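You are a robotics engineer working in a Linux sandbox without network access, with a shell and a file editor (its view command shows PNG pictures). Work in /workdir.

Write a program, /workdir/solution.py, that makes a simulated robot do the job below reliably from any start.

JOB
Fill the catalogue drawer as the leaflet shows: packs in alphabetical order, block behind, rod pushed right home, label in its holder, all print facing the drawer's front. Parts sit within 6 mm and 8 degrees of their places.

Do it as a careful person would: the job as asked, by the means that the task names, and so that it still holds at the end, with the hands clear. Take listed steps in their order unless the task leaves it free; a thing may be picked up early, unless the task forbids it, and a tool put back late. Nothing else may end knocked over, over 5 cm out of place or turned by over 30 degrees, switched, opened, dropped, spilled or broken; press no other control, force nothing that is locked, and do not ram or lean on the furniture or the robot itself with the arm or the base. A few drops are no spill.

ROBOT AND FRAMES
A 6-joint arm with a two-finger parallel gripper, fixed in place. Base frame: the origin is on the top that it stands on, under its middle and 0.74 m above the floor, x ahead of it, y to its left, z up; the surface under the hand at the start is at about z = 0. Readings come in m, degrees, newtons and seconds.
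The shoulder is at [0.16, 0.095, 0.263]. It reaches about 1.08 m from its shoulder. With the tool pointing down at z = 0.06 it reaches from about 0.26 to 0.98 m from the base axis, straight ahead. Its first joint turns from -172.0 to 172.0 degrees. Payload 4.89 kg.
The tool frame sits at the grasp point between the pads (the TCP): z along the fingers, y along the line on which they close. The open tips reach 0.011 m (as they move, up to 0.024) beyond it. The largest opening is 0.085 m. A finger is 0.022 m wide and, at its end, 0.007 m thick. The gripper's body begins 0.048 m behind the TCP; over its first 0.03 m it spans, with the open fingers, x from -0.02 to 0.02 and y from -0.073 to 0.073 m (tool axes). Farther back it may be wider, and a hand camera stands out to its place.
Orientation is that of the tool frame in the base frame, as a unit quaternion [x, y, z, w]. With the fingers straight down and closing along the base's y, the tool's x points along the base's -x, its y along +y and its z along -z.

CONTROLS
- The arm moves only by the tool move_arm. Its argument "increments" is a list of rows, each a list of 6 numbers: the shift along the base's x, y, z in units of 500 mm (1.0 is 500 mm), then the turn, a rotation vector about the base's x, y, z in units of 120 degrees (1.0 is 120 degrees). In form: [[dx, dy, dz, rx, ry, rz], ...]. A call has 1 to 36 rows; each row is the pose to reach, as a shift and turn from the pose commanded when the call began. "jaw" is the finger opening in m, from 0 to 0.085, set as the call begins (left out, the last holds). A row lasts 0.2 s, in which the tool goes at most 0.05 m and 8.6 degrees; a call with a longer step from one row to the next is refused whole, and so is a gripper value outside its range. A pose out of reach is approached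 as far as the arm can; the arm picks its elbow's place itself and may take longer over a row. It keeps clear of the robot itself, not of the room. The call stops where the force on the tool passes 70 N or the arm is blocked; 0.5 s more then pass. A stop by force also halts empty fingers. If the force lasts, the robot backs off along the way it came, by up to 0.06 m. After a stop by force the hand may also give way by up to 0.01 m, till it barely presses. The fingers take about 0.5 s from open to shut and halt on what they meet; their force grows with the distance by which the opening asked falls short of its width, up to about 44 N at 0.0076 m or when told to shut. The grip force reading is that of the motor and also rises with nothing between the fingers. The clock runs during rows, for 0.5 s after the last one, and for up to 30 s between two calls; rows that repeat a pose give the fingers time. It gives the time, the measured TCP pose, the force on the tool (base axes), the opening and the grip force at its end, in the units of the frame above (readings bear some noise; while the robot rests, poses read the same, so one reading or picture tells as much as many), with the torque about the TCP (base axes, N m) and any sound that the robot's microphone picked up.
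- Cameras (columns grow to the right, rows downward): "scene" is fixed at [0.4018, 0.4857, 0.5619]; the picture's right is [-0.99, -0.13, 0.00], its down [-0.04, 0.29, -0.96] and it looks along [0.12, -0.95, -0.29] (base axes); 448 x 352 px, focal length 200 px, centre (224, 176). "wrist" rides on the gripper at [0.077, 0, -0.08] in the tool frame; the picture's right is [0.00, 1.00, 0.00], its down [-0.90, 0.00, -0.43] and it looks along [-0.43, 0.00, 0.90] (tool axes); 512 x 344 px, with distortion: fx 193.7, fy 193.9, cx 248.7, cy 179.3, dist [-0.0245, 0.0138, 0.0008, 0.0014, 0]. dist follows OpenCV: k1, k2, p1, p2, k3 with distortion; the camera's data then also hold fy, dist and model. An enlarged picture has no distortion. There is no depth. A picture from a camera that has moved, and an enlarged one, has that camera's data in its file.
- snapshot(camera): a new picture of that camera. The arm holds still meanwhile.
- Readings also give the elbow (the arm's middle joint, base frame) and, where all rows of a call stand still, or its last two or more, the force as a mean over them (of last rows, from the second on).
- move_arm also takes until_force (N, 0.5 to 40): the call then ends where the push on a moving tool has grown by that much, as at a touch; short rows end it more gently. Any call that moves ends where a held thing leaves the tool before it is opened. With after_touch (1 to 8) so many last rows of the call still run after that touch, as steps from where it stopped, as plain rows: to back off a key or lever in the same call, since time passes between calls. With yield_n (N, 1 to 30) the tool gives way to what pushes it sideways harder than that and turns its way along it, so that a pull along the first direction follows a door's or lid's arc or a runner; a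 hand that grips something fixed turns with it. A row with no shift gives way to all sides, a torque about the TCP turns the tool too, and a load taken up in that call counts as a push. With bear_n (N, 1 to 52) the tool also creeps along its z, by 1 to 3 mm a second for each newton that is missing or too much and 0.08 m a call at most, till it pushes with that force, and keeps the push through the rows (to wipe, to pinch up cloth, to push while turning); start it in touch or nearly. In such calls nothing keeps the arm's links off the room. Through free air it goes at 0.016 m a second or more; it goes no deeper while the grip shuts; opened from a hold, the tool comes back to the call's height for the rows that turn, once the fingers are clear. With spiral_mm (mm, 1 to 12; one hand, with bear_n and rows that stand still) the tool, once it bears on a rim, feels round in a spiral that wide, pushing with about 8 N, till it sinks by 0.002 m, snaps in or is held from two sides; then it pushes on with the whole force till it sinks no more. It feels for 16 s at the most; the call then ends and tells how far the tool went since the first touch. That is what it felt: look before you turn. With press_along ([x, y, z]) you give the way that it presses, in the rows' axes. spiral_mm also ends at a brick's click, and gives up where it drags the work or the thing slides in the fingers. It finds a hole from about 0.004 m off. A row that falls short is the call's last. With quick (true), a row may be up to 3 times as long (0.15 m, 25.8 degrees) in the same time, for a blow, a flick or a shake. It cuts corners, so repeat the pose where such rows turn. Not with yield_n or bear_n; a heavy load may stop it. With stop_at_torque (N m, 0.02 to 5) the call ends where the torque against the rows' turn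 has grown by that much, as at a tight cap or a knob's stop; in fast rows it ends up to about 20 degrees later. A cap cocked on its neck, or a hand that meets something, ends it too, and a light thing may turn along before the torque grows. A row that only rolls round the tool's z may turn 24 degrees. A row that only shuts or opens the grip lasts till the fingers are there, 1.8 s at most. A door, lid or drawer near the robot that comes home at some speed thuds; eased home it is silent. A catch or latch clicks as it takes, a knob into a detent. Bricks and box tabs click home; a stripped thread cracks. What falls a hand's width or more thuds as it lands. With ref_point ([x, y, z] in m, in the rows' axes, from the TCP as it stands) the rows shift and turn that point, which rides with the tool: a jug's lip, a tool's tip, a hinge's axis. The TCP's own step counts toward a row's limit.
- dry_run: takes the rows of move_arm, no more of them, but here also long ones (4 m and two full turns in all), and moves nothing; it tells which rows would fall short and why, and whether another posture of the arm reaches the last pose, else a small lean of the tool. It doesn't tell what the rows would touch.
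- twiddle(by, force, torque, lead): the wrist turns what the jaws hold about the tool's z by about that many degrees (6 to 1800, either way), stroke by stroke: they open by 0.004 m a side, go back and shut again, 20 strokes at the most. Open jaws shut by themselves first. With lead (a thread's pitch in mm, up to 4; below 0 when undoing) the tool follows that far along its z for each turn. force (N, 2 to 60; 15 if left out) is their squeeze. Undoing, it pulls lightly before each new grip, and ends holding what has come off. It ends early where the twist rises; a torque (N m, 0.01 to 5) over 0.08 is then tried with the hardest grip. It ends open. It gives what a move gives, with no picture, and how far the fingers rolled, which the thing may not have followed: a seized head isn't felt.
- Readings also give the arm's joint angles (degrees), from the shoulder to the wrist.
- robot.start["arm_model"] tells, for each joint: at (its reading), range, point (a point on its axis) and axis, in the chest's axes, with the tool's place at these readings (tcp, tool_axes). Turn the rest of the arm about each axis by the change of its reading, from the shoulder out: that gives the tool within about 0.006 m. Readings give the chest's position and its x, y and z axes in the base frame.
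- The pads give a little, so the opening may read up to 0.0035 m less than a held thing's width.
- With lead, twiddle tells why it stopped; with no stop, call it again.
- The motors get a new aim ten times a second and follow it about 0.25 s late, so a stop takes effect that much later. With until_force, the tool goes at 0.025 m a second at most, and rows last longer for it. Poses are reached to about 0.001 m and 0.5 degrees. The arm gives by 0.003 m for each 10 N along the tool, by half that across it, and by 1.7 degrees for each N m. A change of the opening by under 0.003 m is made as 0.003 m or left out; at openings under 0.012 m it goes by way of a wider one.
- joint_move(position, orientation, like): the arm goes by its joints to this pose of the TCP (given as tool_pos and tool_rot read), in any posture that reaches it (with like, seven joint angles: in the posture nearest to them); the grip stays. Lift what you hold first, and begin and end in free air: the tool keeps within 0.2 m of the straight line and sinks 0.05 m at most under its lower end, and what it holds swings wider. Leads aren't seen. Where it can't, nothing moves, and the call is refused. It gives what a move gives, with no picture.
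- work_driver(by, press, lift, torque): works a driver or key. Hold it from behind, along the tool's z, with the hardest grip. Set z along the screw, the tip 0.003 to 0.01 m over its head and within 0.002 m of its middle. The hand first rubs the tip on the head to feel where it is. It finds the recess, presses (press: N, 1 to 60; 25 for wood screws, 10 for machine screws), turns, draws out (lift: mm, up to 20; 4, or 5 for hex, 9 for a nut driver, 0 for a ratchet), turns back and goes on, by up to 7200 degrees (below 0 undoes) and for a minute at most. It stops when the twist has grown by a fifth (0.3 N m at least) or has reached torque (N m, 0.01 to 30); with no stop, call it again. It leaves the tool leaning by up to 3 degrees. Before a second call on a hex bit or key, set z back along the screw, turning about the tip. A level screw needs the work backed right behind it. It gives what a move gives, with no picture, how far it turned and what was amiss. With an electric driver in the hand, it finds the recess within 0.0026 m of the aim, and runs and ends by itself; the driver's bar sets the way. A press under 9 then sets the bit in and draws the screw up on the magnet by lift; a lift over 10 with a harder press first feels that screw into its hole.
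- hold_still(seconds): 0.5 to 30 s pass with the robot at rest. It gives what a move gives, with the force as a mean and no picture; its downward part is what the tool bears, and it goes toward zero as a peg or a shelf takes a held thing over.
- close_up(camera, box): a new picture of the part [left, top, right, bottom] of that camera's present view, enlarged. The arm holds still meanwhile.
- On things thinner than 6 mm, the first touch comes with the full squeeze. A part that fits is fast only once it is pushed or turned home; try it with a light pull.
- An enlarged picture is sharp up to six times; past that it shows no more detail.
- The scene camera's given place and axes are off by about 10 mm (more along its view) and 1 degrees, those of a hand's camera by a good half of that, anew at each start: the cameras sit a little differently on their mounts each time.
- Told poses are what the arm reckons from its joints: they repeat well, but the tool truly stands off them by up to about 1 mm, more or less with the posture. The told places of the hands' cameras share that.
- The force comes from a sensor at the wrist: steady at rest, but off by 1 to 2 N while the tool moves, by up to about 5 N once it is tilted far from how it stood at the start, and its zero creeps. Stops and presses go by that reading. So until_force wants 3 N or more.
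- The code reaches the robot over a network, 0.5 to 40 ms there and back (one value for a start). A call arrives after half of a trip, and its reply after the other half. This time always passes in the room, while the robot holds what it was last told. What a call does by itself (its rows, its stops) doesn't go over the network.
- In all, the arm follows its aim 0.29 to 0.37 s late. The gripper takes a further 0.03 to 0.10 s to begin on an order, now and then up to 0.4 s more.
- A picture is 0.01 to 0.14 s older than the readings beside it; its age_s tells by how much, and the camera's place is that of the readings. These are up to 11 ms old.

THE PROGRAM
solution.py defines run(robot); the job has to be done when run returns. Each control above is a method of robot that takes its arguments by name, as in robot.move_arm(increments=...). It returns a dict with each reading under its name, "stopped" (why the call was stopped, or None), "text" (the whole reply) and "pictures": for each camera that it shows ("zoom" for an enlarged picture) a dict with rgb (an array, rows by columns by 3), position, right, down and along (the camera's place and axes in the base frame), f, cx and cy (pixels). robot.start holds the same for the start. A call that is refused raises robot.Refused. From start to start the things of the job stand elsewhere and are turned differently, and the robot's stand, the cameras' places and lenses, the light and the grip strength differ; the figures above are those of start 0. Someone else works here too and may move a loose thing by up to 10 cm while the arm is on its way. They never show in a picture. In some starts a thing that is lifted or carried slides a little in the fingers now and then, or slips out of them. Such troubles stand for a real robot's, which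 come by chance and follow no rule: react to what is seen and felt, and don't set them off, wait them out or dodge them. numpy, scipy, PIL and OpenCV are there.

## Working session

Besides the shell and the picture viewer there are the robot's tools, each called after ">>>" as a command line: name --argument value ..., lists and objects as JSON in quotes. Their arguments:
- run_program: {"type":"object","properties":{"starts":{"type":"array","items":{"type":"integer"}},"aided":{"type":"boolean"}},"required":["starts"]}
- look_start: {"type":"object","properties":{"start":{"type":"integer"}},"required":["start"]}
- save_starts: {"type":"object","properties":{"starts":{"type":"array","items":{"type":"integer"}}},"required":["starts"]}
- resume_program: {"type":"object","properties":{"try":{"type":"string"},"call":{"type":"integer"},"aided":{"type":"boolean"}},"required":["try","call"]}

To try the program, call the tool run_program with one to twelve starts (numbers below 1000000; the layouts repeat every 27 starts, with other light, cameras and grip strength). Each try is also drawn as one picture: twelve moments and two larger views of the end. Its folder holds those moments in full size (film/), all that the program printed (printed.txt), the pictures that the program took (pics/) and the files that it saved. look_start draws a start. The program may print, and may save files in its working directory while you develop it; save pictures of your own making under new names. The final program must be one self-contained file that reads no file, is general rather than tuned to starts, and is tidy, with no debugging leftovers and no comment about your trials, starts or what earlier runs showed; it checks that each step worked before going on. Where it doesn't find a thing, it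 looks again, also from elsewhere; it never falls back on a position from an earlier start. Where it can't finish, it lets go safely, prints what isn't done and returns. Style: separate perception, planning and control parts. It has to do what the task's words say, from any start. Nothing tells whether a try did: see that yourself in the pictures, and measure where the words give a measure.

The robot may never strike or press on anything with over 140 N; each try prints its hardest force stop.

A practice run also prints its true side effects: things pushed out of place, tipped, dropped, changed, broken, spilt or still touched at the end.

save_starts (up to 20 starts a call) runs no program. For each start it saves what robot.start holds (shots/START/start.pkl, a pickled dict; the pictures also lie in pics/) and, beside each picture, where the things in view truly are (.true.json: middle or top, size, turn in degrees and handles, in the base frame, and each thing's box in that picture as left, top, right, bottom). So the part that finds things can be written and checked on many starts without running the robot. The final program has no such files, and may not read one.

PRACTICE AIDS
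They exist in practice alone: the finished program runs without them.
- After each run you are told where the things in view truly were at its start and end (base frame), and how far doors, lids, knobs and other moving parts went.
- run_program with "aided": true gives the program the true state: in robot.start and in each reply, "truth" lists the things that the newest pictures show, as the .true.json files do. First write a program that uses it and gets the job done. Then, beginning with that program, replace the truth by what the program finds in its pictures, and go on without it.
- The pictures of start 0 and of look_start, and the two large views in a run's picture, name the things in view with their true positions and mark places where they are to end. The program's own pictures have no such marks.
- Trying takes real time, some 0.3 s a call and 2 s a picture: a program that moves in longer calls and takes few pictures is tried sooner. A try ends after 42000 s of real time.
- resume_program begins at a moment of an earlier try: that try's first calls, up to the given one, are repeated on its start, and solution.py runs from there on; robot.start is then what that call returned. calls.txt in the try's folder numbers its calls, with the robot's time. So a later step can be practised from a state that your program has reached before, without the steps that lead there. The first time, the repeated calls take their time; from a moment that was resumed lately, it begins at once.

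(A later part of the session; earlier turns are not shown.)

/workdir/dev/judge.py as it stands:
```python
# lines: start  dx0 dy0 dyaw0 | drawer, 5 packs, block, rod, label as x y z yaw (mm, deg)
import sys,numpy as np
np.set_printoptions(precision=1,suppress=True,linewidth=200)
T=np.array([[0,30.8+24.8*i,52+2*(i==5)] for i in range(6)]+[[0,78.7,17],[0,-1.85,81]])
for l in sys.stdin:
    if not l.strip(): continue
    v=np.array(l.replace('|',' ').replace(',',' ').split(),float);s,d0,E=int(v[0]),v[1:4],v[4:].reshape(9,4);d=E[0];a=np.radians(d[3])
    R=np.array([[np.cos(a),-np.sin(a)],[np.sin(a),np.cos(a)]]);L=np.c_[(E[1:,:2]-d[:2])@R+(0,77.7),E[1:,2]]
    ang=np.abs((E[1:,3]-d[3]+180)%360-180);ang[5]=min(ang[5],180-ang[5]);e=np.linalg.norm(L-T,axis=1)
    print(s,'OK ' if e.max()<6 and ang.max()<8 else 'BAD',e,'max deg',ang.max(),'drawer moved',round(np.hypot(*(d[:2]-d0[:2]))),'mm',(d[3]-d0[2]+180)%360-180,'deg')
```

>>> run_program --starts '[322,323,324,325,326,327,328,329]'

```text
start 322: the program ran to its end; ended at 646 s after 370 calls; force stops 0; side effects: none; picture: runs/089_start322/film.png
truly, at the start (base frame, m): oak catalogue drawer middle [0.318, 0.449, 0.048], turned -123.0 degrees; red card pack middle [0.289, 0.169, 0.046], turned -115.0 degrees; yellow card pack middle [0.099, 0.885, 0.046], turned -106.0 degrees; green card pack middle [0.43, 0.741, 0.046], turned -108.0 degrees; blue card pack middle [0.146, 0.712, 0.046], turned -57.0 degrees; purple card pack middle [0.244, 0.868, 0.046], turned 106.0 degrees; follower block middle [0.328, 0.636, 0.048], turned -175.0 degrees; brass card rod middle [0.106, 0.282, 0.02], turned -23.0 degrees; drawer label middle [0.453, 0.141, 0.022], turned -110.0 degrees; rod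 rest middle [0.106, 0.281, 0.012], turned -113.0 degrees; catalogue leaflet middle [0.58, 0.407, 0.133], turned -93.0 degrees
truly, at the end (base frame, m): oak catalogue drawer middle [0.323, 0.446, 0.048], turned -122.0 degrees; red card pack middle [0.284, 0.47, 0.052], turned -122.0 degrees; yellow card pack middle [0.304, 0.456, 0.052], turned -122.0 degrees; green card pack middle [0.325, 0.444, 0.052], turned -122.0 degrees; blue card pack middle [0.345, 0.431, 0.052], turned -122.0 degrees; purple card pack middle [0.368, 0.417, 0.052], turned -122.0 degrees; follower block middle [0.388, 0.404, 0.054], turned 58.0 degrees; brass card rod middle [0.323, 0.445, 0.016], turned -123.0 degrees; drawer label middle [0.255, 0.488, 0.081], turned -122.0 degrees; rod rest middle [0.106, 0.281, 0.012], turned -113.0 degrees; catalogue leaflet middle [0.58, 0.407, 0.133], turned -93.0 degrees
The drawer is filled.

start 323: the program ran to its end; ended at 644 s after 369 calls; force stops 0; side effects: none; picture: runs/089_start323/film.png
truly, at the start (base frame, m): oak catalogue drawer middle [0.528, -0.287, 0.048], turned 83.0 degrees; red card pack middle [0.27, -0.359, 0.046], turned 149.0 degrees; yellow card pack middle [0.946, -0.189, 0.046], turned 174.0 degrees; green card pack middle [0.747, -0.414, 0.046], turned -152.0 degrees; blue card pack middle [0.749, -0.097, 0.046], turned -141.0 degrees; purple card pack middle [0.957, -0.334, 0.046], turned -172.0 degrees; follower block middle [0.783, -0.313, 0.048], turned 173.0 degrees; brass card rod middle [0.306, -0.149, 0.02], turned -88.0 degrees; drawer label middle [0.115, -0.339, 0.022], turned 179.0 degrees; rod rest middle [0.306, -0.149, 0.012], turned -178.0 degrees
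truly, at the end (base frame, m): oak catalogue drawer middle [0.523, -0.286, 0.048], turned 83.0 degrees; red card pack middle [0.568, -0.291, 0.052], turned 83.0 degrees; yellow card pack middle [0.544, -0.288, 0.052], turned 83.0 degrees; green card pack middle [0.52, -0.287, 0.052], turned 83.0 degrees; blue card pack middle [0.496, -0.283, 0.052], turned 83.0 degrees; purple card pack middle [0.472, -0.28, 0.052], turned 83.0 degrees; follower block middle [0.448, -0.277, 0.054], turned 83.0 degrees; brass card rod middle [0.522, -0.286, 0.017], turned 83.0 degrees; drawer label middle [0.601, -0.296, 0.081], turned 83.0 degrees; catalogue leaflet middle [0.591, -0.61, 0.133], turned -177.0 degrees
The drawer is filled.

start 324: the program ran to its end; ended at 449 s after 299 calls; force stops 0; side effects: none; picture: runs/089_start324/film.png
truly, at the start (base frame, m): oak catalogue drawer middle [0.544, -0.336, 0.048], turned -92.0 degrees; red card pack middle [0.288, -0.414, 0.046], turned -53.0 degrees; yellow card pack middle [0.765, -0.104, 0.046], turned 139.0 degrees; green card pack middle [0.744, -0.415, 0.046], turned -21.0 degrees; blue card pack middle [0.766, -0.223, 0.046], turned 147.0 degrees; purple card pack middle [0.955, -0.332, 0.046], turned -156.0 degrees; follower block middle [0.779, -0.309, 0.048], turned 177.0 degrees; brass card rod middle [0.254, -0.103, 0.02], turned -85.0 degrees; drawer label middle [0.151, -0.313, 0.022], turned -149.0 degrees; catalogue leaflet middle [0.567, -0.581, 0.133], turned 176.0 degrees; slotted label stand middle [0.151, -0.313, 0.007], turned -149.0 degrees
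truly, at the end (base frame, m): oak catalogue drawer middle [0.544, -0.336, 0.048], turned -92.0 degrees; red card pack middle [0.265, -0.388, 0.012], turned -10.0 degrees; yellow card pack middle [0.765, -0.104, 0.046], turned 139.0 degrees; green card pack middle [0.744, -0.415, 0.046], turned -21.0 degrees; blue card pack middle [0.766, -0.223, 0.046], turned 147.0 degrees; purple card pack middle [0.955, -0.332, 0.046], turned -156.0 degrees; follower block middle [0.779, -0.309, 0.048], turned 177.0 degrees; brass card rod middle [0.254, -0.103, 0.02], turned -85.0 degrees; slotted label stand middle [0.151, -0.313, 0.007], turned -149.0 degrees; rod rest middle [0.254, -0.103, 0.012], turned -175.0 degrees; catalogue leaflet middle [0.567, -0.581, 0.133], turned 176.0 degrees
Gave up because the arm fell short. Not done: filing the red pack, filing the yellow pack, filing the green pack, filing the blue pack, filing the purple pack, filing the block, starting the rod, threading the rod, pushing the rod home, closing up the packs, fitting the label, putting the drawer back, the last check.
The hand could not be cleared because the arm fell short.

start 325: the program ran to its end; ended at 695 s after 387 calls; force stops 0; side effects: none; picture: runs/089_start325/film.png
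truly, at the start (base frame, m): oak catalogue drawer middle [0.293, 0.511, 0.048], turned 8.0 degrees; red card pack middle [0.317, 0.22, 0.046], turned -64.0 degrees; yellow card pack middle [0.197, 0.859, 0.046], turned -7.0 degrees; green card pack middle [0.409, 0.775, 0.046], turned -78.0 degrees; blue card pack middle [0.106, 0.659, 0.046], turned -111.0 degrees; purple card pack middle [0.327, 0.892, 0.046], turned -97.0 degrees; follower block middle [0.271, 0.741, 0.048], turned -85.0 degrees; brass card rod middle [0.173, 0.178, 0.02], turned -34.0 degrees; drawer label middle [0.497, 0.12, 0.022], turned -89.0 degrees
truly, at the end (base frame, m): oak catalogue drawer middle [0.292, 0.514, 0.048], turned 8.0 degrees; red card pack middle [0.298, 0.47, 0.052], turned 9.0 degrees; yellow card pack middle [0.294, 0.493, 0.052], turned 9.0 degrees; green card pack middle [0.293, 0.518, 0.052], turned 9.0 degrees; blue card pack middle [0.289, 0.542, 0.052], turned 8.0 degrees; purple card pack middle [0.286, 0.567, 0.052], turned 9.0 degrees; follower block middle [0.282, 0.591, 0.054], turned 9.0 degrees; brass card rod middle [0.292, 0.515, 0.017], turned 9.0 degrees; drawer label middle [0.304, 0.436, 0.081], turned 9.0 degrees; catalogue leaflet middle [0.576, 0.387, 0.133], turned -84.0 degrees; rod rest middle [0.172, 0.178, 0.012], turned -123.0 degrees; slotted label stand middle [0.497, 0.12, 0.007], turned -89.0 degrees
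The drawer is filled.

start 326: the program ran to its end; ended at 801 s after 242 calls; force stops 0; side effects: none; picture: runs/089_start326/film.png
truly, at the start (base frame, m): oak catalogue drawer middle [0.547, -0.306, 0.048], turned 124.0 degrees; red card pack middle [0.351, -0.339, 0.046], turned -123.0 degrees; yellow card pack middle [0.898, -0.101, 0.046], turned -121.0 degrees; green card pack middle [0.833, -0.442, 0.046], turned 10.0 degrees; blue card pack middle [0.782, -0.228, 0.046], turned 163.0 degrees; purple card pack middle [0.913, -0.356, 0.046], turned -155.0 degrees; follower block middle [0.755, -0.328, 0.048], turned -137.0 degrees; brass card rod middle [0.38, -0.117, 0.02], turned -62.0 degrees; drawer label middle [0.106, -0.279, 0.022], turned 162.0 degrees; rod rest middle [0.379, -0.118, 0.012], turned -152.0 degrees
truly, at the end (base frame, m): oak catalogue drawer middle [0.547, -0.306, 0.048], turned 124.0 degrees; red card pack middle [0.586, -0.28, 0.052], turned 124.0 degrees; yellow card pack middle [0.566, -0.294, 0.052], turned 124.0 degrees; green card pack middle [0.544, -0.308, 0.052], turned 124.0 degrees; blue card pack middle [0.524, -0.321, 0.052], turned 124.0 degrees; purple card pack middle [0.503, -0.335, 0.052], turned 124.0 degrees; follower block middle [0.755, -0.328, 0.048], turned -137.0 degrees; brass card rod middle [0.38, -0.117, 0.02], turned -62.0 degrees; drawer label middle [0.106, -0.279, 0.022], turned 162.0 degrees; catalogue leaflet middle [0.524, -0.601, 0.133], turned 178.0 degrees; rod rest middle [0.379, -0.118, 0.012], turned -152.0 degrees
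Gave up because there is no room to work at the drawer. Not done: filing the block, starting the rod, threading the rod, pushing the rod home, closing up the packs, fitting the label, putting the drawer back, the last check.

start 327: the program ran to its end; ended at 770 s after 423 calls; force stops 0; side effects: none; picture: runs/089_start327/film.png
truly, at the start (base frame, m): oak catalogue drawer middle [0.552, -0.314, 0.048], turned 23.0 degrees; red card pack middle [0.322, -0.293, 0.046], turned -135.0 degrees; yellow card pack middle [0.893, -0.103, 0.046], turned -149.0 degrees; green card pack middle [0.748, -0.428, 0.046], turned 21.0 degrees; blue card pack middle [0.669, -0.117, 0.046], turned 122.0 degrees; purple card pack middle [0.924, -0.442, 0.046], turned 76.0 degrees; follower block middle [0.794, -0.241, 0.048], turned 179.0 degrees; brass card rod middle [0.37, -0.124, 0.02], turned -99.0 degrees; drawer label middle [0.218, -0.274, 0.022], turned -173.0 degrees; catalogue leaflet middle [0.475, -0.606, 0.133], turned 179.0 degrees; slotted label stand middle [0.218, -0.274, 0.007], turned -173.0 degrees
truly, at the end (base frame, m): oak catalogue drawer middle [0.552, -0.315, 0.048], turned 24.0 degrees; red card pack middle [0.569, -0.358, 0.052], turned 24.0 degrees; yellow card pack middle [0.561, -0.336, 0.052], turned 24.0 degrees; green card pack middle [0.551, -0.313, 0.052], turned 24.0 degrees; blue card pack middle [0.541, -0.292, 0.052], turned 24.0 degrees; purple card pack middle [0.53, -0.268, 0.052], turned 24.0 degrees; follower block middle [0.521, -0.246, 0.054], turned -156.0 degrees; brass card rod middle [0.551, -0.315, 0.017], turned 24.0 degrees; drawer label middle [0.584, -0.388, 0.081], turned 24.0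 degrees; catalogue leaflet middle [0.475, -0.606, 0.133], turned 179.0 degrees
The drawer is filled.

start 328: the program ran to its end; ended at 860 s after 481 calls; force stops 0; side effects: none; picture: runs/089_start328/film.png
truly, at the start (base frame, m): oak catalogue drawer middle [0.178, 0.38, 0.048], turned 82.0 degrees; red card pack middle [0.35, 0.226, 0.046], turned -60.0 degrees; yellow card pack middle [0.156, 0.778, 0.046], turned 119.0 degrees; green card pack middle [0.327, 0.681, 0.046], turned -89.0 degrees; blue card pack middle [0.048, 0.563, 0.046], turned -139.0 degrees; purple card pack middle [0.376, 0.702, 0.046], turned -95.0 degrees; follower block middle [0.254, 0.609, 0.048], turned -65.0 degrees; brass card rod middle [0.217, 0.135, 0.02], turned -12.0 degrees; drawer label middle [0.328, 0.104, 0.022], turned -87.0 degrees
truly, at the end (base frame, m): oak catalogue drawer middle [0.174, 0.382, 0.048], turned 68.0 degrees; red card pack middle [0.218, 0.366, 0.052], turned 68.0 degrees; yellow card pack middle [0.195, 0.374, 0.052], turned 68.0 degrees; green card pack middle [0.173, 0.384, 0.052], turned 68.0 degrees; blue card pack middle [0.151, 0.393, 0.052], turned 68.0 degrees; purple card pack middle [0.122, 0.402, 0.052], turned 68.0 degrees; follower block middle [0.101, 0.412, 0.054], turned -112.0 degrees; brass card rod middle [0.173, 0.382, 0.017], turned 68.0 degrees; drawer label middle [0.248, 0.352, 0.081], turned 68.0 degrees; rod rest middle [0.216, 0.135, 0.012], turned -102.0 degrees; slotted label stand middle [0.327, 0.103, 0.007], turned -87.0 degrees; catalogue leaflet middle [0.551, 0.428, 0.133], turned -82.0 degrees
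The drawer is filled.

start 329: the simulator could not run this start; take another
```

```bash
cd /workdir && python dev/judge.py <<E
322 318 449 -123 | 323 446 48 -122, 284 470 52 -122, 304 456 52 -122, 325 444 52 -122, 345 431 52 -122, 368 417 52 -122, 388 404 54 58, 323 445 16 -123, 255 488 81 -122
323 528 -287 83 | 523 -286 48 83, 568 -291 52 83, 544 -288 52 83, 520 -287 52 83, 496 -283 52 83, 472 -280 52 83, 448 -277 54 83, 522 -286 17 83, 601 -296 81 83
325 293 511 8 | 292 514 48 8, 298 470 52 9, 294 493 52 9, 293 518 52 9, 289 542 52 8, 286 567 52 9, 282 591 54 9, 292 515 17 9, 304 436 81 9
327 552 -314 23 | 552 -315 48 24, 569 -358 52 24, 561 -336 52 24, 551 -313 52 24, 541 -292 52 24, 530 -268 52 24, 521 -246 54 -156, 551 -315 17 24, 584 -388 81 24
328 178 380 82 | 174 382 48 68, 218 366 52 68, 195 374 52 68, 173 384 52 68, 151 393 52 68, 122 402 52 68, 101 412 54 -112, 173 382 17 68, 248 352 81 68
E
for s in 324 326; do ls runs/089_start$s runs/089_start$s/film; cat runs/089_start$s/printed.txt; done; tail -40 runs/089_start324/calls.txt | cut -c1-220
```

```text
322 OK  [1.2 1.7 0.6 1.4 1.4 1.2 1.4 0.6] max deg 1.0 drawer moved 6 mm 1.0 deg
323 OK  [1.7 1.2 1.4 0.5 1.  1.6 0.1 1. ] max deg 0.0 drawer moved 5 mm 0.0 deg
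325 OK  [2.5 1.4 1.9 1.1 1.8 1.  0.1 1.2] max deg 1.0 drawer moved 3 mm 0.0 deg
327 OK  [2.1 0.8 0.5 2.1 1.1 1.5 1.1 0.5] max deg 0.0 drawer moved 1 mm 1.0 deg
328 OK  [1.7 0.6 1.8 2.6 3.5 1.9 0.4 0.3] max deg 0.0 drawer moved 4 mm -14.0 deg
runs/089_start324:
calls.txt
film
film.png
pics
printed.txt
solution.py

runs/089_start324/film:
00_0s.png
01_19s.png
02_70s.png
03_88s.png
04_108s.png
05_141s.png
06_169s.png
07_218s.png
08_258s.png
09_309s.png
10_393s.png
11_449s.png
Gave up because the arm fell short. Not done: filing the red pack, filing the yellow pack, filing the green pack, filing the blue pack, filing the purple pack, filing the block, starting the rod, threading the rod, pushing the rod home, closing up the packs, fitting the label, putting the drawer back, the last check.
The hand could not be cleared because the arm fell short.
runs/089_start326:
calls.txt
film
film.png
pics
printed.txt
solution.py

runs/089_start326/film:
00_0s.png
01_51s.png
02_83s.png
03_107s.png
04_135s.png
05_171s.png
06_214s.png
07_269s.png
08_363s.png
09_488s.png
10_613s.png
11_801s.png
Gave up because there is no room to work at the drawer. Not done: filing the block, starting the rod, threading the rod, pushing the rod home, closing up the packs, fitting the label, putting the drawer back, the last check.
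260 402.7 s move_arm
261 402.7 s close_up
262 402.9 s dry_run
263 405.8 s move_arm
264 405.8 s close_up
265 405.9 s dry_run
266 411.0 s move_arm
267 411.0 s close_up
268 412.6 s dry_run
269 416.7 s move_arm
270 416.7 s close_up
271 418.2 s move_arm
272 424.4 s move_arm
273 425.4 s move_arm
274 426.4 s move_arm
275 427.4 s move_arm
276 428.3 s move_arm
277 429.3 s move_arm
278 430.3 s move_arm
279 431.3 s move_arm
280 432.2 s move_arm
281 433.2 s move_arm
282 434.2 s move_arm
283 435.2 s move_arm
284 436.0 s move_arm
285 436.9 s move_arm
286 437.7 s move_arm
287 438.5 s move_arm
288 439.4 s move_arm
289 440.2 s move_arm
290 441.1 s move_arm
291 441.9 s move_arm
292 442.7 s move_arm
293 443.6 s move_arm
294 444.4 s move_arm
295 445.2 s move_arm
296 446.1 s move_arm
297 446.9 s move_arm
298 447.8 s move_arm
299 448.6 s move_arm
```

View /workdir/runs/089_start324/film.png

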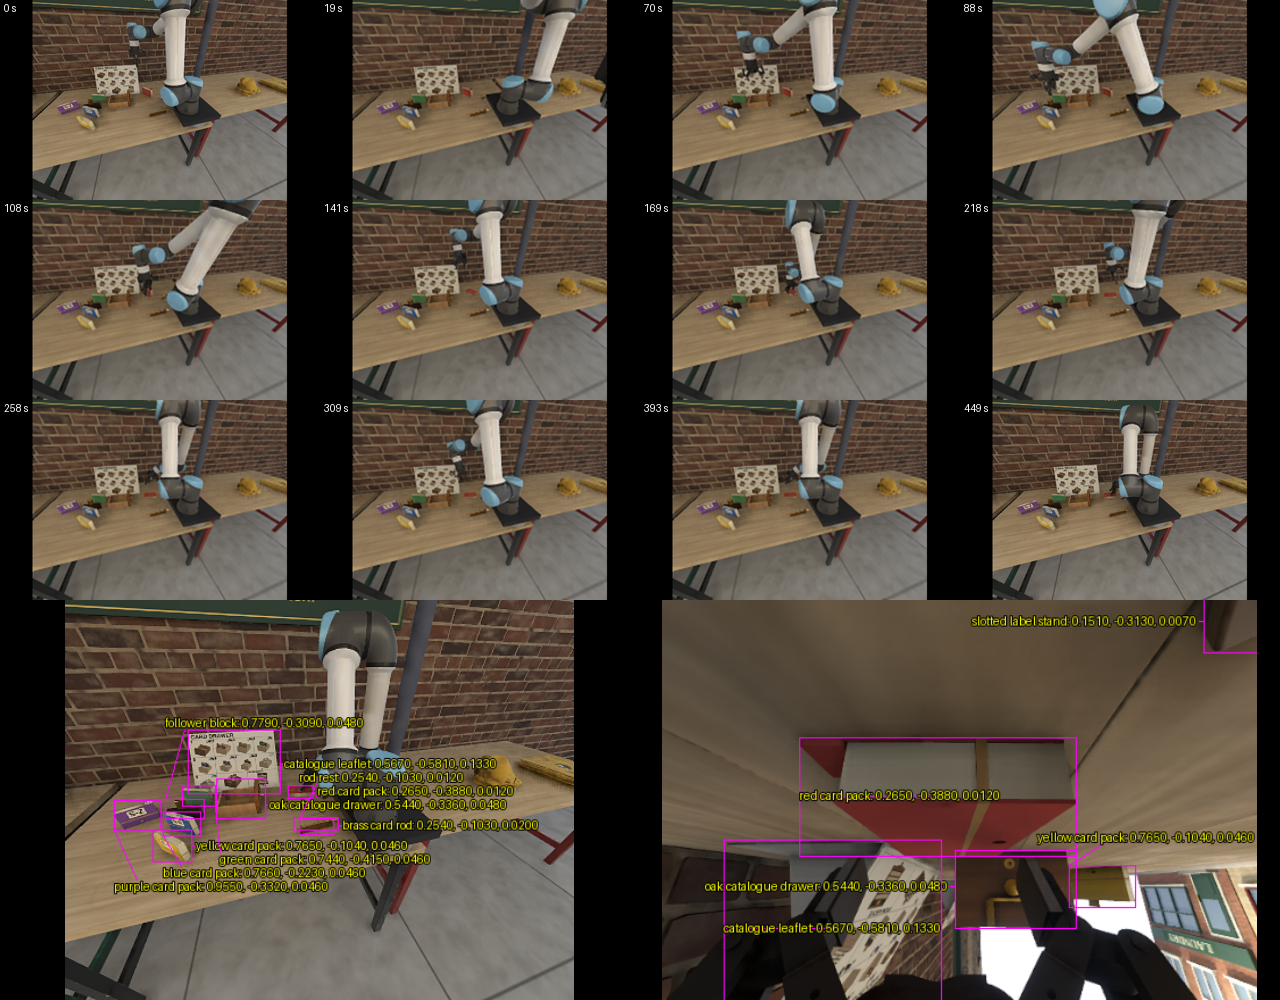

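View /workdir/runs/089_start326/film.png

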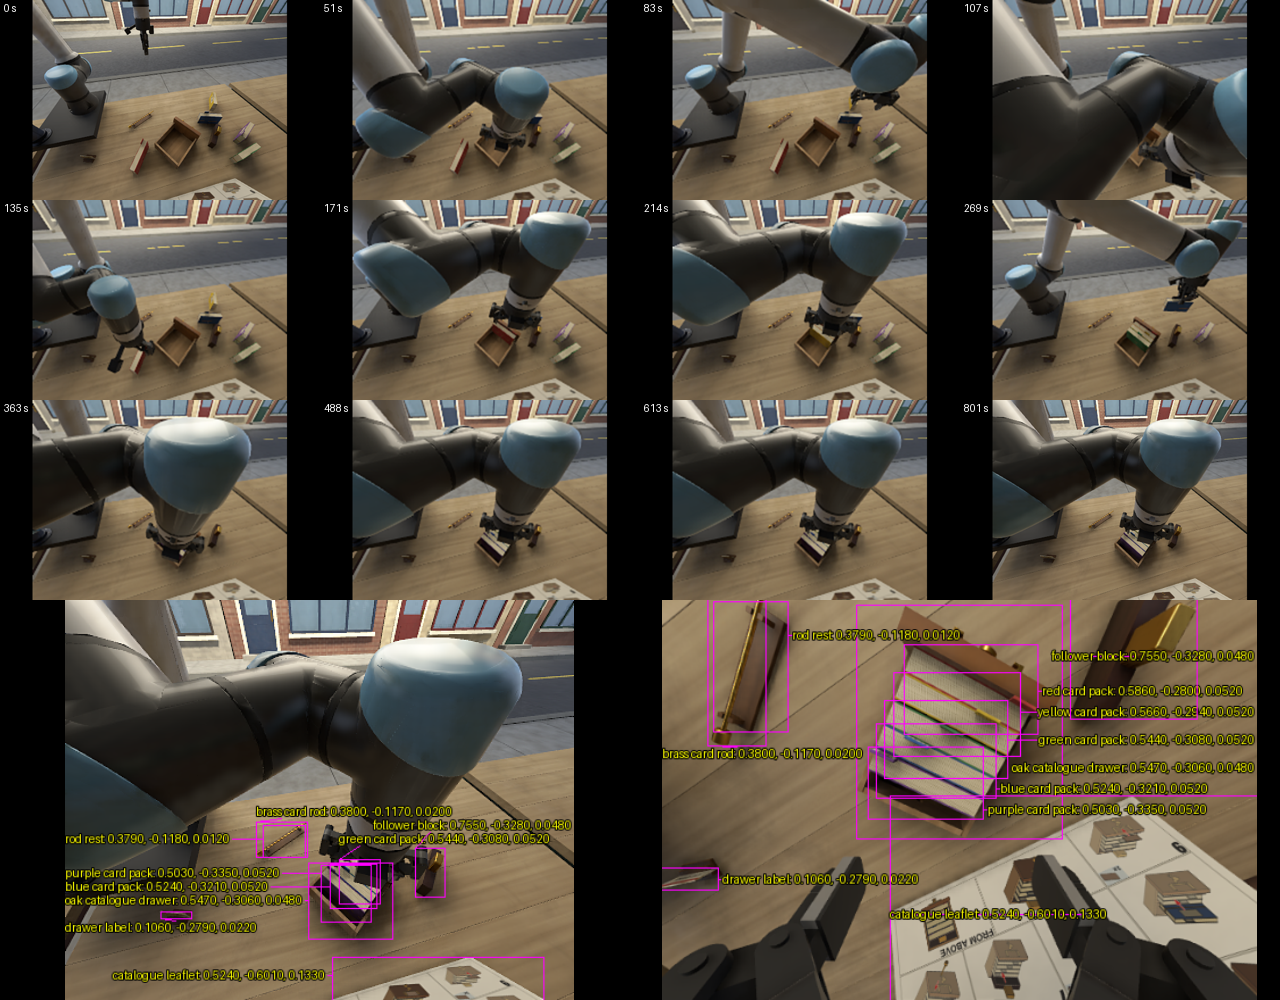

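```bash
cd /workdir && cp -r src dev/src_v7 && wc src/*.py && cat src/a_head.py src/b_shapes.py
```

```text
   122    435   3581 src/a_head.py
   358   2197  17279 src/b_shapes.py
   489   3268  26878 src/c_vision.py
   571   4204  31974 src/d_plan.py
   426   2372  21757 src/e_control.py
   485   2543  24618 src/f_job.py
  2451  15019 126087 total
"""Fill a catalogue drawer: five card packs, the follower block, the rod, the label.

Parts of this file: geometry, shapes, perception, planning, control, the job.
Lengths are in metres and angles in degrees; a pose is a 4 x 4 matrix.
"""
import contextlib
import copy
import functools
import itertools

import cv2
import numpy as np
from scipy.spatial import ConvexHull
from scipy.spatial.transform import Rotation

MM = 0.001
UP = np.array([0.0, 0.0, 1.0])


class Setback(Exception):
    """A step did not work; it may be tried again once the things in doubt have been found anew."""

    def __init__(self, reason, *in_doubt):
        super().__init__(reason)
        self.in_doubt = in_doubt


# ============================================================================
# Geometry
# ============================================================================

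def frame(rotation=None, position=(0.0, 0.0, 0.0)):
    pose = np.eye(4)
    if rotation is not None:
        pose[:3, :3] = rotation
    pose[:3, 3] = position
    return pose


def shift(x=0.0, y=0.0, z=0.0):
    return frame(position=(x, y, z))


def turn(axis, degrees):
    i, j = {"x": (1, 2), "y": (2, 0), "z": (0, 1)}[axis]
    c, s = np.cos(np.radians(degrees)), np.sin(np.radians(degrees))
    pose = np.eye(4)
    pose[i, i], pose[i, j], pose[j, i], pose[j, j] = c, -s, s, c
    return pose


def inverse(pose):
    return np.linalg.inv(pose)


def apply(pose, points):
    return np.asarray(points) @ pose[:3, :3].T + pose[:3, 3]


def from_twist(twist):
    """Pose of a shift (m) and a rotation vector (radians)."""
    return frame(cv2.Rodrigues(np.array(twist[3:], float))[0], twist[:3])


def to_twist(pose):
    return np.r_[pose[:3, 3], Rotation.from_matrix(pose[:3, :3]).as_rotvec()]


def adjoint(pose):
    """Carries a small twist from the pose's own frame to its parent's."""
    rotation = pose[:3, :3]
    lever = np.cross(np.eye(3), pose[:3, 3]) @ rotation
    return np.block([[rotation, lever], [np.zeros((3, 3)), rotation]])


def apart(first, second):
    """Distance and angle between two poses."""
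    chord = np.linalg.norm(first[:3, :3] - second[:3, :3]) / np.sqrt(8)
    return np.linalg.norm(first[:3, 3] - second[:3, 3]), 2 * np.degrees(np.arcsin(min(chord, 1.0)))


def blend(first, second, share):
    twist = to_twist(inverse(first) @ second)
    return first @ from_twist(twist * share)


def bearing(vector):
    return np.degrees(np.arctan2(vector[1], vector[0]))


def wrap(degrees):
    return (degrees + 180.0) % 360.0 - 180.0


def unit(vector):
    return np.asarray(vector) / (np.linalg.norm(vector, axis=-1, keepdims=True) + 1e-12)


def about(pivot, move):
    """The move, carried out in the pivot's frame."""
    return pivot @ move @ inverse(pivot)


def upright(pose):
    """The pose set level on the table."""
    return shift(*pose[:2, 3]) @ turn("z", bearing(pose[:3, 0]))


DOWN = turn("y", 180)


class Boxes:
    """Solid boxes, given as pairs of a pose and the (low, high) corners of boxes in it."""

    def __init__(self, solids):
        self.backs = np.array([inverse(pose @ frame(position=box.mean(0))) for pose, boxes in solids for box in boxes])
        self.halves = np.vstack([(boxes[:, 1] - boxes[:, 0]) / 2 for _, boxes in solids])

    def distances(self, points):
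        """From each point to the nearest box; below zero inside it."""
        beyond = np.abs(self.backs[:, :3, :3] @ points.T + self.backs[:, :3, 3:]) - self.halves[..., None]
        return (np.sqrt((beyond.clip(0) ** 2).sum(1)) + beyond.max(1).clip(None, 0)).min(0)


# ============================================================================
# Shapes. Drawn in millimetres: x is the long side, print faces -y, z is up.
# ============================================================================

class Shape:
    """Solid boxes, outline points and coloured surface spots of a rigid thing."""

    def __init__(self, spacing):
        self.spacing = spacing
        self.solids = np.zeros((0, 2, 3))
        self.points, self.tangents = np.zeros((0, 3)), np.zeros((0, 3))
        self.radii, self.glossy = np.zeros(0), np.zeros(0, bool)
        self.spots, self.materials, self.is_sheet = np.zeros((0, 3)), [], False

    def line(self, start, end, radii=(0, 0), glossy=False, spacing=None):
        start, end = np.array(start, float), np.array(end, float)
        count = max(1, round(np.linalg.norm(end - start) / (spacing or self.spacing)))
        share = (np.arange(count) + 0.5) / count
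        self.points = np.vstack([self.points, (start + np.outer(share, end - start)) * MM])
        self.tangents = np.vstack([self.tangents, np.tile(unit(end - start), (count, 1))])
        self.radii = np.r_[self.radii, (radii[0] + share * (radii[1] - radii[0])) * MM]
        self.glossy = np.r_[self.glossy, np.full(count, glossy)]

    def path(self, *corners, **style):
        for start, end in zip(corners, corners[1:]):
            self.line(start, end, **style)

    def solid(self, xs, ys, zs):
        self.solids = np.vstack([self.solids, [np.sort(np.array([xs, ys, zs], float)).T * MM]])
        return self

    def box(self, xs, ys, zs, **style):
        self.solid(xs, ys, zs)
        for i, j in itertools.product((0, 1), repeat=2):
            self.line((xs[0], ys[i], zs[j]), (xs[1], ys[i], zs[j]), **style)
            self.line((xs[i], ys[0], zs[j]), (xs[i], ys[1], zs[j]), **style)
            self.line((xs[i], ys[j], zs[0]), (xs[i], ys[j], zs[1]), **style)

    def ring(self, y, z, radius, count=10):
        angles = np.linspace(0, 2 * np.pi, count + 1)
        radius /= np.cos(np.pi / count)
        self.path(*[(radius * np.cos(a), y, z + radius * np.sin(a)) for a in angles], spacing=4 * radius)

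    def barrel(self, start, end, first, last, spacing=None):
        """Both flanks of a round brass piece with these radii at its ends."""
        for side in (-1, 1):
            self.line(start, end, (side * first, side * last), True, spacing)

    def paint(self, material, xs, ys, zs):
        spots = np.array(list(itertools.product(xs, ys, zs))) * MM
        self.spots = np.vstack([self.spots, spots])
        self.materials += [material] * len(spots)

    @property
    def corners(self):
        return np.array(list(itertools.product(*zip(self.solids[:, 0].min(0), self.solids[:, 1].max(0)))))

    @property
    def middle(self):
        return self.corners.mean(0)

    @property
    def radius(self):
        return np.linalg.norm(self.corners[0] - self.middle)


PACK_COLOURS = ("red", "yellow", "green", "blue", "purple")  # A-D, E-H, I-M, N-R, S-Z
PACK_THICKNESS, PACK_HEIGHT, BLOCK_HEIGHT = 24 * MM, 76 * MM, 96 * MM
FLOOR, INNER_FRONT, FRONT_HEIGHT = 6 * MM, 18 * MM, 96 * MM
HOLE_HEIGHT, HOLDER_SEAT, HOLDER_MIDDLE = 17 * MM, 65 * MM, -1.85 * MM
ROD_HALF, KNOB_LENGTH, LABEL_WIDTH, LABEL_HEIGHT = 97 * MM, 18 * MM, 58 * MM, 32 * MM


def tab_place(rank):
    """The tab on the front cover steps to the right with the pack's rank in the alphabet."""
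    return (25 * rank - 50) * MM


def pack_shape(rank):
    shape, colour, tab = Shape(4), PACK_COLOURS[rank], tab_place(rank) / MM
    shape.box((-62.5, 62.5), (-12, 12), (0, 76))
    shape.solid((tab - 12.4, tab + 12.4), (-12, -9.8), (75, 92))
    for y in (-12, -9.8):
        shape.path((tab - 12.4, y, 76), (tab - 12.4, y, 92), (tab + 12.4, y, 92), (tab + 12.4, y, 76))
    for side in (-1, 1):
        y = side * 10.5
        shape.path((-62.5, y, 0), (-62.5, y, 76), (62.5, y, 76), (62.5, y, 0))
        shape.ring(side * 12, 11, 4, 8)
    for z in (27, 31):
        shape.path((-62.6, -12, z), (62.6, -12, z), (62.6, 12, z), (-62.6, 12, z), (-62.6, -12, z), spacing=8)
    shape.path((-27.7, -12, 38.7), (27.7, -12, 38.7), (27.7, -12, 68.8), (-27.7, -12, 68.8), (-27.7, -12, 38.7))
    shape.paint("cards", range(-56, 57, 14), (-4, 4), [76])
    shape.paint("cards", (-62.5, 62.5), [0], (15, 45, 65))
    shape.paint(colour, (-55, -40, 40, 55), (-12, 12), (15, 42, 55, 68))
    shape.paint(colour, (-24, 24), [12], (43, 50, 57, 64))
    shape.paint("paper", (-24, 24), [-12], (43, 50, 57, 64))
    shape.paint(colour, (tab - 6, tab + 6), [-9.8], (81, 87))
    return shape


def block_shape():
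    shape = Shape(4)
    shape.box((-62.5, 62.5), (-12, 12), (0, 52))
    shape.box((-15.8, 15.8), (-8.6, 8.6), (52, 95.6), glossy=True)
    shape.paint("walnut", (-55, -42, -28, 28, 42, 55), (-5, 5), [52])
    shape.paint("walnut", range(-54, 55, 27), (-12, 12), (20, 42))
    shape.paint("brass", (-9, 0, 9), [0], [96])
    shape.paint("brass", (-8, 8), (-9, 9), (62, 74, 86))
    shape.paint("brass", (-16, 16), [0], (62, 74, 86))
    return shape


def drawer_shape():
    """The origin is at the foot of the front's outer face."""
    shape = Shape(6)
    shape.box((-76, 76), (0, 18), (0, 96), spacing=4)
    shape.box((-65, 65), (169.3, 177.3), (0, 58))
    shape.solid((-66, 66), (17, 170), (0, 5.5))
    shape.path((-65, 18, 5.5), (65, 18, 5.5), (65, 169.3, 5.5), (-65, 169.3, 5.5), (-65, 18, 5.5), spacing=12)
    shape.box((-30, 30), (-5.4, 0), (61, 65))
    for side in (-1, 1):
        shape.box((side * 65, side * 72), (18, 177.3), (0, 58))
        shape.box((side * 30, side * 34), (-5.4, 0), (65, 95), spacing=4)
        shape.box((side * 25, side * 30), (-5.4, -3.7), (65, 94))
    shape.solid((-8, 8), (-22, -12), (40, 56))
    shape.ring(-19, 48, 10, 12)
    shape.ring(-0.2, 17, 7, 12)
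    shape.ring(-0.2, 17, 3.15, 8)
    shape.paint("front", range(-66, 67, 12), [9], [96])
    shape.paint("front", (-64, -48, 48, 64), [0], (25, 50, 75))
    shape.paint("front", (-50, -20, 20, 50), [18], (65, 85))
    shape.paint("oak", (-68.5, 68.5), range(30, 170, 25), [58])
    shape.paint("oak", range(-50, 51, 25), [173.3], [58])
    shape.paint("oak", (-35, 0, 35), (55, 95, 135), [6])
    shape.paint("brass", (-3, 3), [-17], [57.5])
    return shape


def rod_shape():
    """The point is at +x, the knob at -x."""
    shape = Shape(2.5)
    for wide, high in ((5.5, 5.5), (7.3, 3), (3, 7.3)):
        shape.solid((-95, -81), (-wide, wide), (-high, high))
    shape.solid((-97, -79), (-4, 4), (-4, 4))
    shape.solid((-79, 96.5), (-0.4, 0.4), (-0.4, 0.4))
    shape.barrel((-95, 0, 0), (-81, 0, 0), 8, 8, 1.2)
    shape.barrel((-76, 0, 0), (92, 0, 0), 2.36, 2.36, 3.5)
    shape.barrel((92, 0, 0), (97, 0, 0), 2.36, 0.75, 0.6)
    for x, radius in ((-97, 6), (-95, 8), (-81, 8), (-79, 6)):
        shape.path(*[(x, radius * np.cos(a), radius * np.sin(a)) for a in np.linspace(0, 2 * np.pi, 21)], glossy=True)
    shape.paint("brass", range(-70, 93, 12), [0], [0.5])
    shape.paint("brass", (-93, -90.5, -88, -85.5, -83), (-4.5, 4.5), [6])
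    shape.paint("no brass", (83, 86, 89, 92), (-5.5, 5.5), [0])
    return shape


def rest_shape():
    shape = Shape(4)
    shape.box((-70, 70), (-17, 17), (0, 6))
    for end in (-1, 1):
        shape.solid((end * 60, end * 67), (-9, 9), (6, 17.4))
        for side in (-1, 1):
            shape.box((end * 60, end * 67), (side * 3.2, side * 9), (6, 23))
    shape.paint("brown", range(-54, 55, 18), (-11, 11), [6])
    return shape


def label_shape():
    shape = Shape(2)
    shape.is_sheet = True
    shape.box((-29, 29), (-1, 1), (0, 32))
    shape.line((-29, -1, 26), (29, -1, 26))
    shape.paint("pale", range(-26, 27, 13), [0], [32])
    shape.paint("paper", (-26, 26), (-1, 1), (10, 15, 20))
    shape.paint("paper", range(-24, 25, 12), (-1, 1), (3.5, 23))
    shape.paint("paper", range(-24, 25, 8), [1], [29])
    shape.paint("red", range(-24, 25, 8), [-1], [29])
    return shape


def stand_shape():
    shape = Shape(3)
    shape.box((-24, 24), (-16, 16), (0, 5.5))
    for side in (-1, 1):
        shape.box((-24, 24), (side * 1.3, side * 9), (5.5, 12.7))
    shape.paint("brown", (-18, -6, 6, 18), (-12, 12), [5.5])
    shape.paint("brown", (-18, -6, 6, 18), (-6, 6), [12.7])
    return shape


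def leaflet_shape():
    """The sheet lies in z = 0; the solid also stands for the easel under it."""
    shape = Shape(12).solid((-210, 210), (0, 305), (-190, 0))
    shape.path((-210, 0, 0), (210, 0, 0), (210, 305, 0), (-210, 305, 0), (-210, 0, 0))
    shape.paint("paper", range(-200, 201, 50), (8, 85, 160, 240, 290), [0])
    return shape


def tip_reach(gap):
    """How far the fingertips stand beyond the TCP at this opening."""
    return np.sqrt(0.0571 ** 2 - (gap / 2 - 0.0058) ** 2) - 0.0328


def hand_shape(gap):
    """The gripper in the tool frame, with the edges of its pads."""
    shape, half, tip = Shape(1.5), gap / 2 / MM + 0.2, tip_reach(gap) / MM
    for side in (-1, 1):
        shape.solid((-11, 11), (side * half, side * (half + 6.7)), (tip - 37.5, tip))
        shape.solid((-8, 8), (side * (half + 6), side * (half + 15)), (tip - 45, tip - 5))
        shape.solid((-20, 20), (side * (half + 2), side * (half + 36)), (-75, tip - 38))
        shape.solid((-20, 20), (side * min(half + 2, half / 2 + 4), side * 74), (-90, tip - 55))
        shape.line((-11, side * half, tip - 36), (-11, side * half, tip - 4))
        shape.line((-8, side * half, tip - 0.2), (8, side * half, tip - 0.2), spacing=0.8)
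        shape.line((11, side * (half + 1.55), tip - 30), (11, side * (half + 1.55), tip - 4))
        shape.line((11, side * (half + 6.7), tip - 30), (11, side * (half + 6.7), tip - 4))
    return shape.solid((-20, 20), (-30, 30), (-90, -57))


FLAT = (shift(z=12 * MM) @ turn("x", 90), shift(z=12 * MM) @ turn("x", -90))
ON_END = (shift(z=62.5 * MM) @ turn("y", 90), shift(z=62.5 * MM) @ turn("y", -90))
FACE_UP, FACE_DOWN = shift(z=MM) @ turn("x", -90), shift(z=MM) @ turn("x", 90)
ALL_SLANTS = tuple(turn("x", lean) @ turn("z", spin) for lean in range(0, 181, 18) for spin in
                   np.linspace(0, 360, max(1, 4 * round(5 * np.sin(np.radians(lean)))), endpoint=False))


def half_turns(height):
    return tuple(about(shift(z=height / 2), turn(axis, 180)) for axis in "xyz")


class Thing:
    """A named thing, and where it was last seen.

    stances and fallen are the ways in which it rests on the table, slants those in which it may
    lie against something; lookalikes are the turns that leave most of its outline as it is, and
    rivals the things that it may be mistaken for.
    """

    def __init__(self, name, shape, marks, stances=(np.eye(4),), fallen=(), slants=(), lookalikes=(), enough=0.4):
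        self.name, self.shape, self.marks, self.stances, self.fallen = name, shape, marks, stances, fallen
        self.slants, self.lookalikes, self.enough = slants, lookalikes, enough
        self.pose = self.holder = self.lost_at = None
        self.rivals = []

    @property
    def middle(self):
        return apply(self.pose, self.shape.middle)

    @property
    def is_in_holder(self):
        if self.holder is None or self.holder.pose is None:
            return False
        distance, angle = apart(self.pose, self.holder.pose @ self.stances[0])
        return distance < 8 * MM and abs(angle - 90) > 85

    def lose(self):
        """Forgets the pose, all but the place on the table."""
        if self.pose is not None:
            self.lost_at, self.pose = self.middle * (1, 1, 0), None


class World:
    """Everything on the table that the job is about."""

    def __init__(self):
        self.drawer = Thing("drawer", drawer_shape(), ("front", "oak"), enough=0.3)
        self.packs = [Thing(f"{colour} pack", pack_shape(rank), (colour, colour, "cards"), fallen=FLAT + ON_END,
                            slants=ALL_SLANTS, lookalikes=half_turns(PACK_HEIGHT))
                      for rank, colour in enumerate(PACK_COLOURS)]
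        self.block = Thing("block", block_shape(), ("walnut", "brass"), fallen=(FLAT[0], ON_END[0]), slants=ALL_SLANTS)
        self.rod = Thing("rod", rod_shape(), ("brass",), (shift(z=20 * MM), shift(z=5.3 * MM) @ turn("y", 1.85)),
                         slants=[turn("y", pitch) for pitch in range(-48, 49, 6)], enough=0.33)
        self.rest = Thing("rod rest", rest_shape(), ("brown",))
        self.label = Thing("label", label_shape(), ("paper",), (shift(z=6 * MM), FACE_UP),
                           (FACE_DOWN, np.eye(4), half_turns(LABEL_HEIGHT)[0]), ALL_SLANTS)
        self.stand = Thing("label stand", stand_shape(), ("brown",))
        self.leaflet = Thing("leaflet", leaflet_shape(), ("paper", "paper", "walnut"), (turn("x", 60),))
        self.plinth = Thing("robot stand", Shape(10).solid((-153, 153), (-218, 132), (83, 104)), ())
        for long, wide in ((65, 30), (51, 51), (30, 65)):
            self.plinth.shape.solid((60 - long, 60 + long), (-wide, wide), (100, 330))
        self.plinth.pose = np.eye(4)
        self.loose = [*self.packs, self.block, self.rest, self.rod, self.stand, self.label]
        self.things = [self.drawer, self.leaflet, self.plinth, *self.loose]
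        self.rod.holder, self.label.holder = self.rest, self.stand
        for pack in self.packs:
            pack.rivals = [other for other in self.packs if other is not pack]
        self.filed, self.table = [], None

    @property
    def rod_depth(self):
        """How far the rod's point is past the face of the drawer's front."""
        return apply(inverse(self.drawer.pose) @ self.rod.pose, (ROD_HALF, 0, 0))[1]

    def put(self, thing, pose):
        """Notes a new pose; the drawer takes its contents along."""
        if thing is self.drawer:
            for part in self.filed:
                part.pose = pose @ inverse(thing.pose) @ part.pose
        thing.pose = pose

    def with_(self, thing):
        """The thing and those that it lies in or holds."""
        for group in ([self.drawer, *self.filed], [self.rod, self.rest], [self.label, self.stand]):
            if thing in group:
                return group
        return [thing]

    def loose_near(self, place):
        return [thing for thing in self.loose if thing.pose is not None and thing not in self.filed
                and np.linalg.norm(thing.middle - place) < thing.shape.radius + 0.11]

    def solids(self, *but):
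        return [(thing.pose, thing.shape.solids) for thing in self.things
                if thing.pose is not None and thing not in but]

    def figure(self, thing):
        """The thing's shape and the solids that may hide it; the drawer's contents count as its own."""
        contents, shape = self.filed if thing is self.drawer else [], copy.copy(thing.shape)
        for part in contents:
            boxes = np.sort(apply(inverse(thing.pose) @ part.pose, part.shape.solids), axis=1)
            shape.solids = np.vstack([shape.solids, boxes])
        return shape, self.solids(thing, *contents)

    def bounds(self):
        """The pole on the robot's stand, a ceiling for the arm, and the wall, which runs roughly along the leaflet."""
        bounds = [(np.eye(4), np.array([[[-0.095, -0.175, 0], [-0.085, -0.165, 1.5]], [[-2, -2, 0.92], [2, 2, 2]]]))]
        if self.leaflet.pose is not None:
            wall = [[[-half, back, 0], [half, 0.8, 2]] for half, back in ((0.4, 0.19), (0.6, 0.25), (2, 0.33))]
            bounds.append((upright(self.leaflet.pose), np.array(wall)))
        return bounds

    def in_work_area(self, places, margin=0.2):
        """Before the arm and in its reach, round the things of the job, and neither on nor behind the leaflet."""
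        inside = (np.linalg.norm(places[..., :2], axis=-1) < 1.2) & (places[..., 0] > -0.12)
        if self.drawer.pose is not None:
            inside &= np.linalg.norm(places - self.drawer.middle, axis=-1) < 0.75
        if self.leaflet.pose is not None:
            local = apply(inverse(upright(self.leaflet.pose)), places)
            inside &= local[..., 1] < np.where(np.abs(local[..., 0]) < 0.22, -0.012, 0.15)
        if self.table is not None:
            inside &= (places[..., :2] @ self.table[:, :2].T + self.table[:, 2]).max(-1) < margin
        return inside

    def mark_table(self):
        """The table is known to reach at least as far as things stand on it."""
        self.table = ConvexHull([thing.middle[:2] for thing in self.things if thing.pose is not None]).equations

    def is_plausible(self, thing, pose):
        """The leaflet faces the drawer; all else lies in the work area, on something and not inside it."""
        if thing is self.leaflet:
            return apply(inverse(upright(pose)), self.drawer.middle)[1] < 0
        points, others = apply(pose, thing.shape.points), Boxes(self.figure(thing)[1])
        gaps = others.distances(points) - np.abs(thing.shape.radii)
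        core = others.distances(apply(pose, thing.shape.solids.mean(1)))[0]
        borne = points[:, 2].min() < 4.5 * MM or gaps.min() < 8 * MM or thing.holder and thing.holder.pose is None
        return (borne and np.mean(gaps < -0.5 * MM) < 0.2 and core > -2 * MM and points[:, 2].min() > -6 * MM
                and self.in_work_area(apply(pose, thing.shape.middle)))
```

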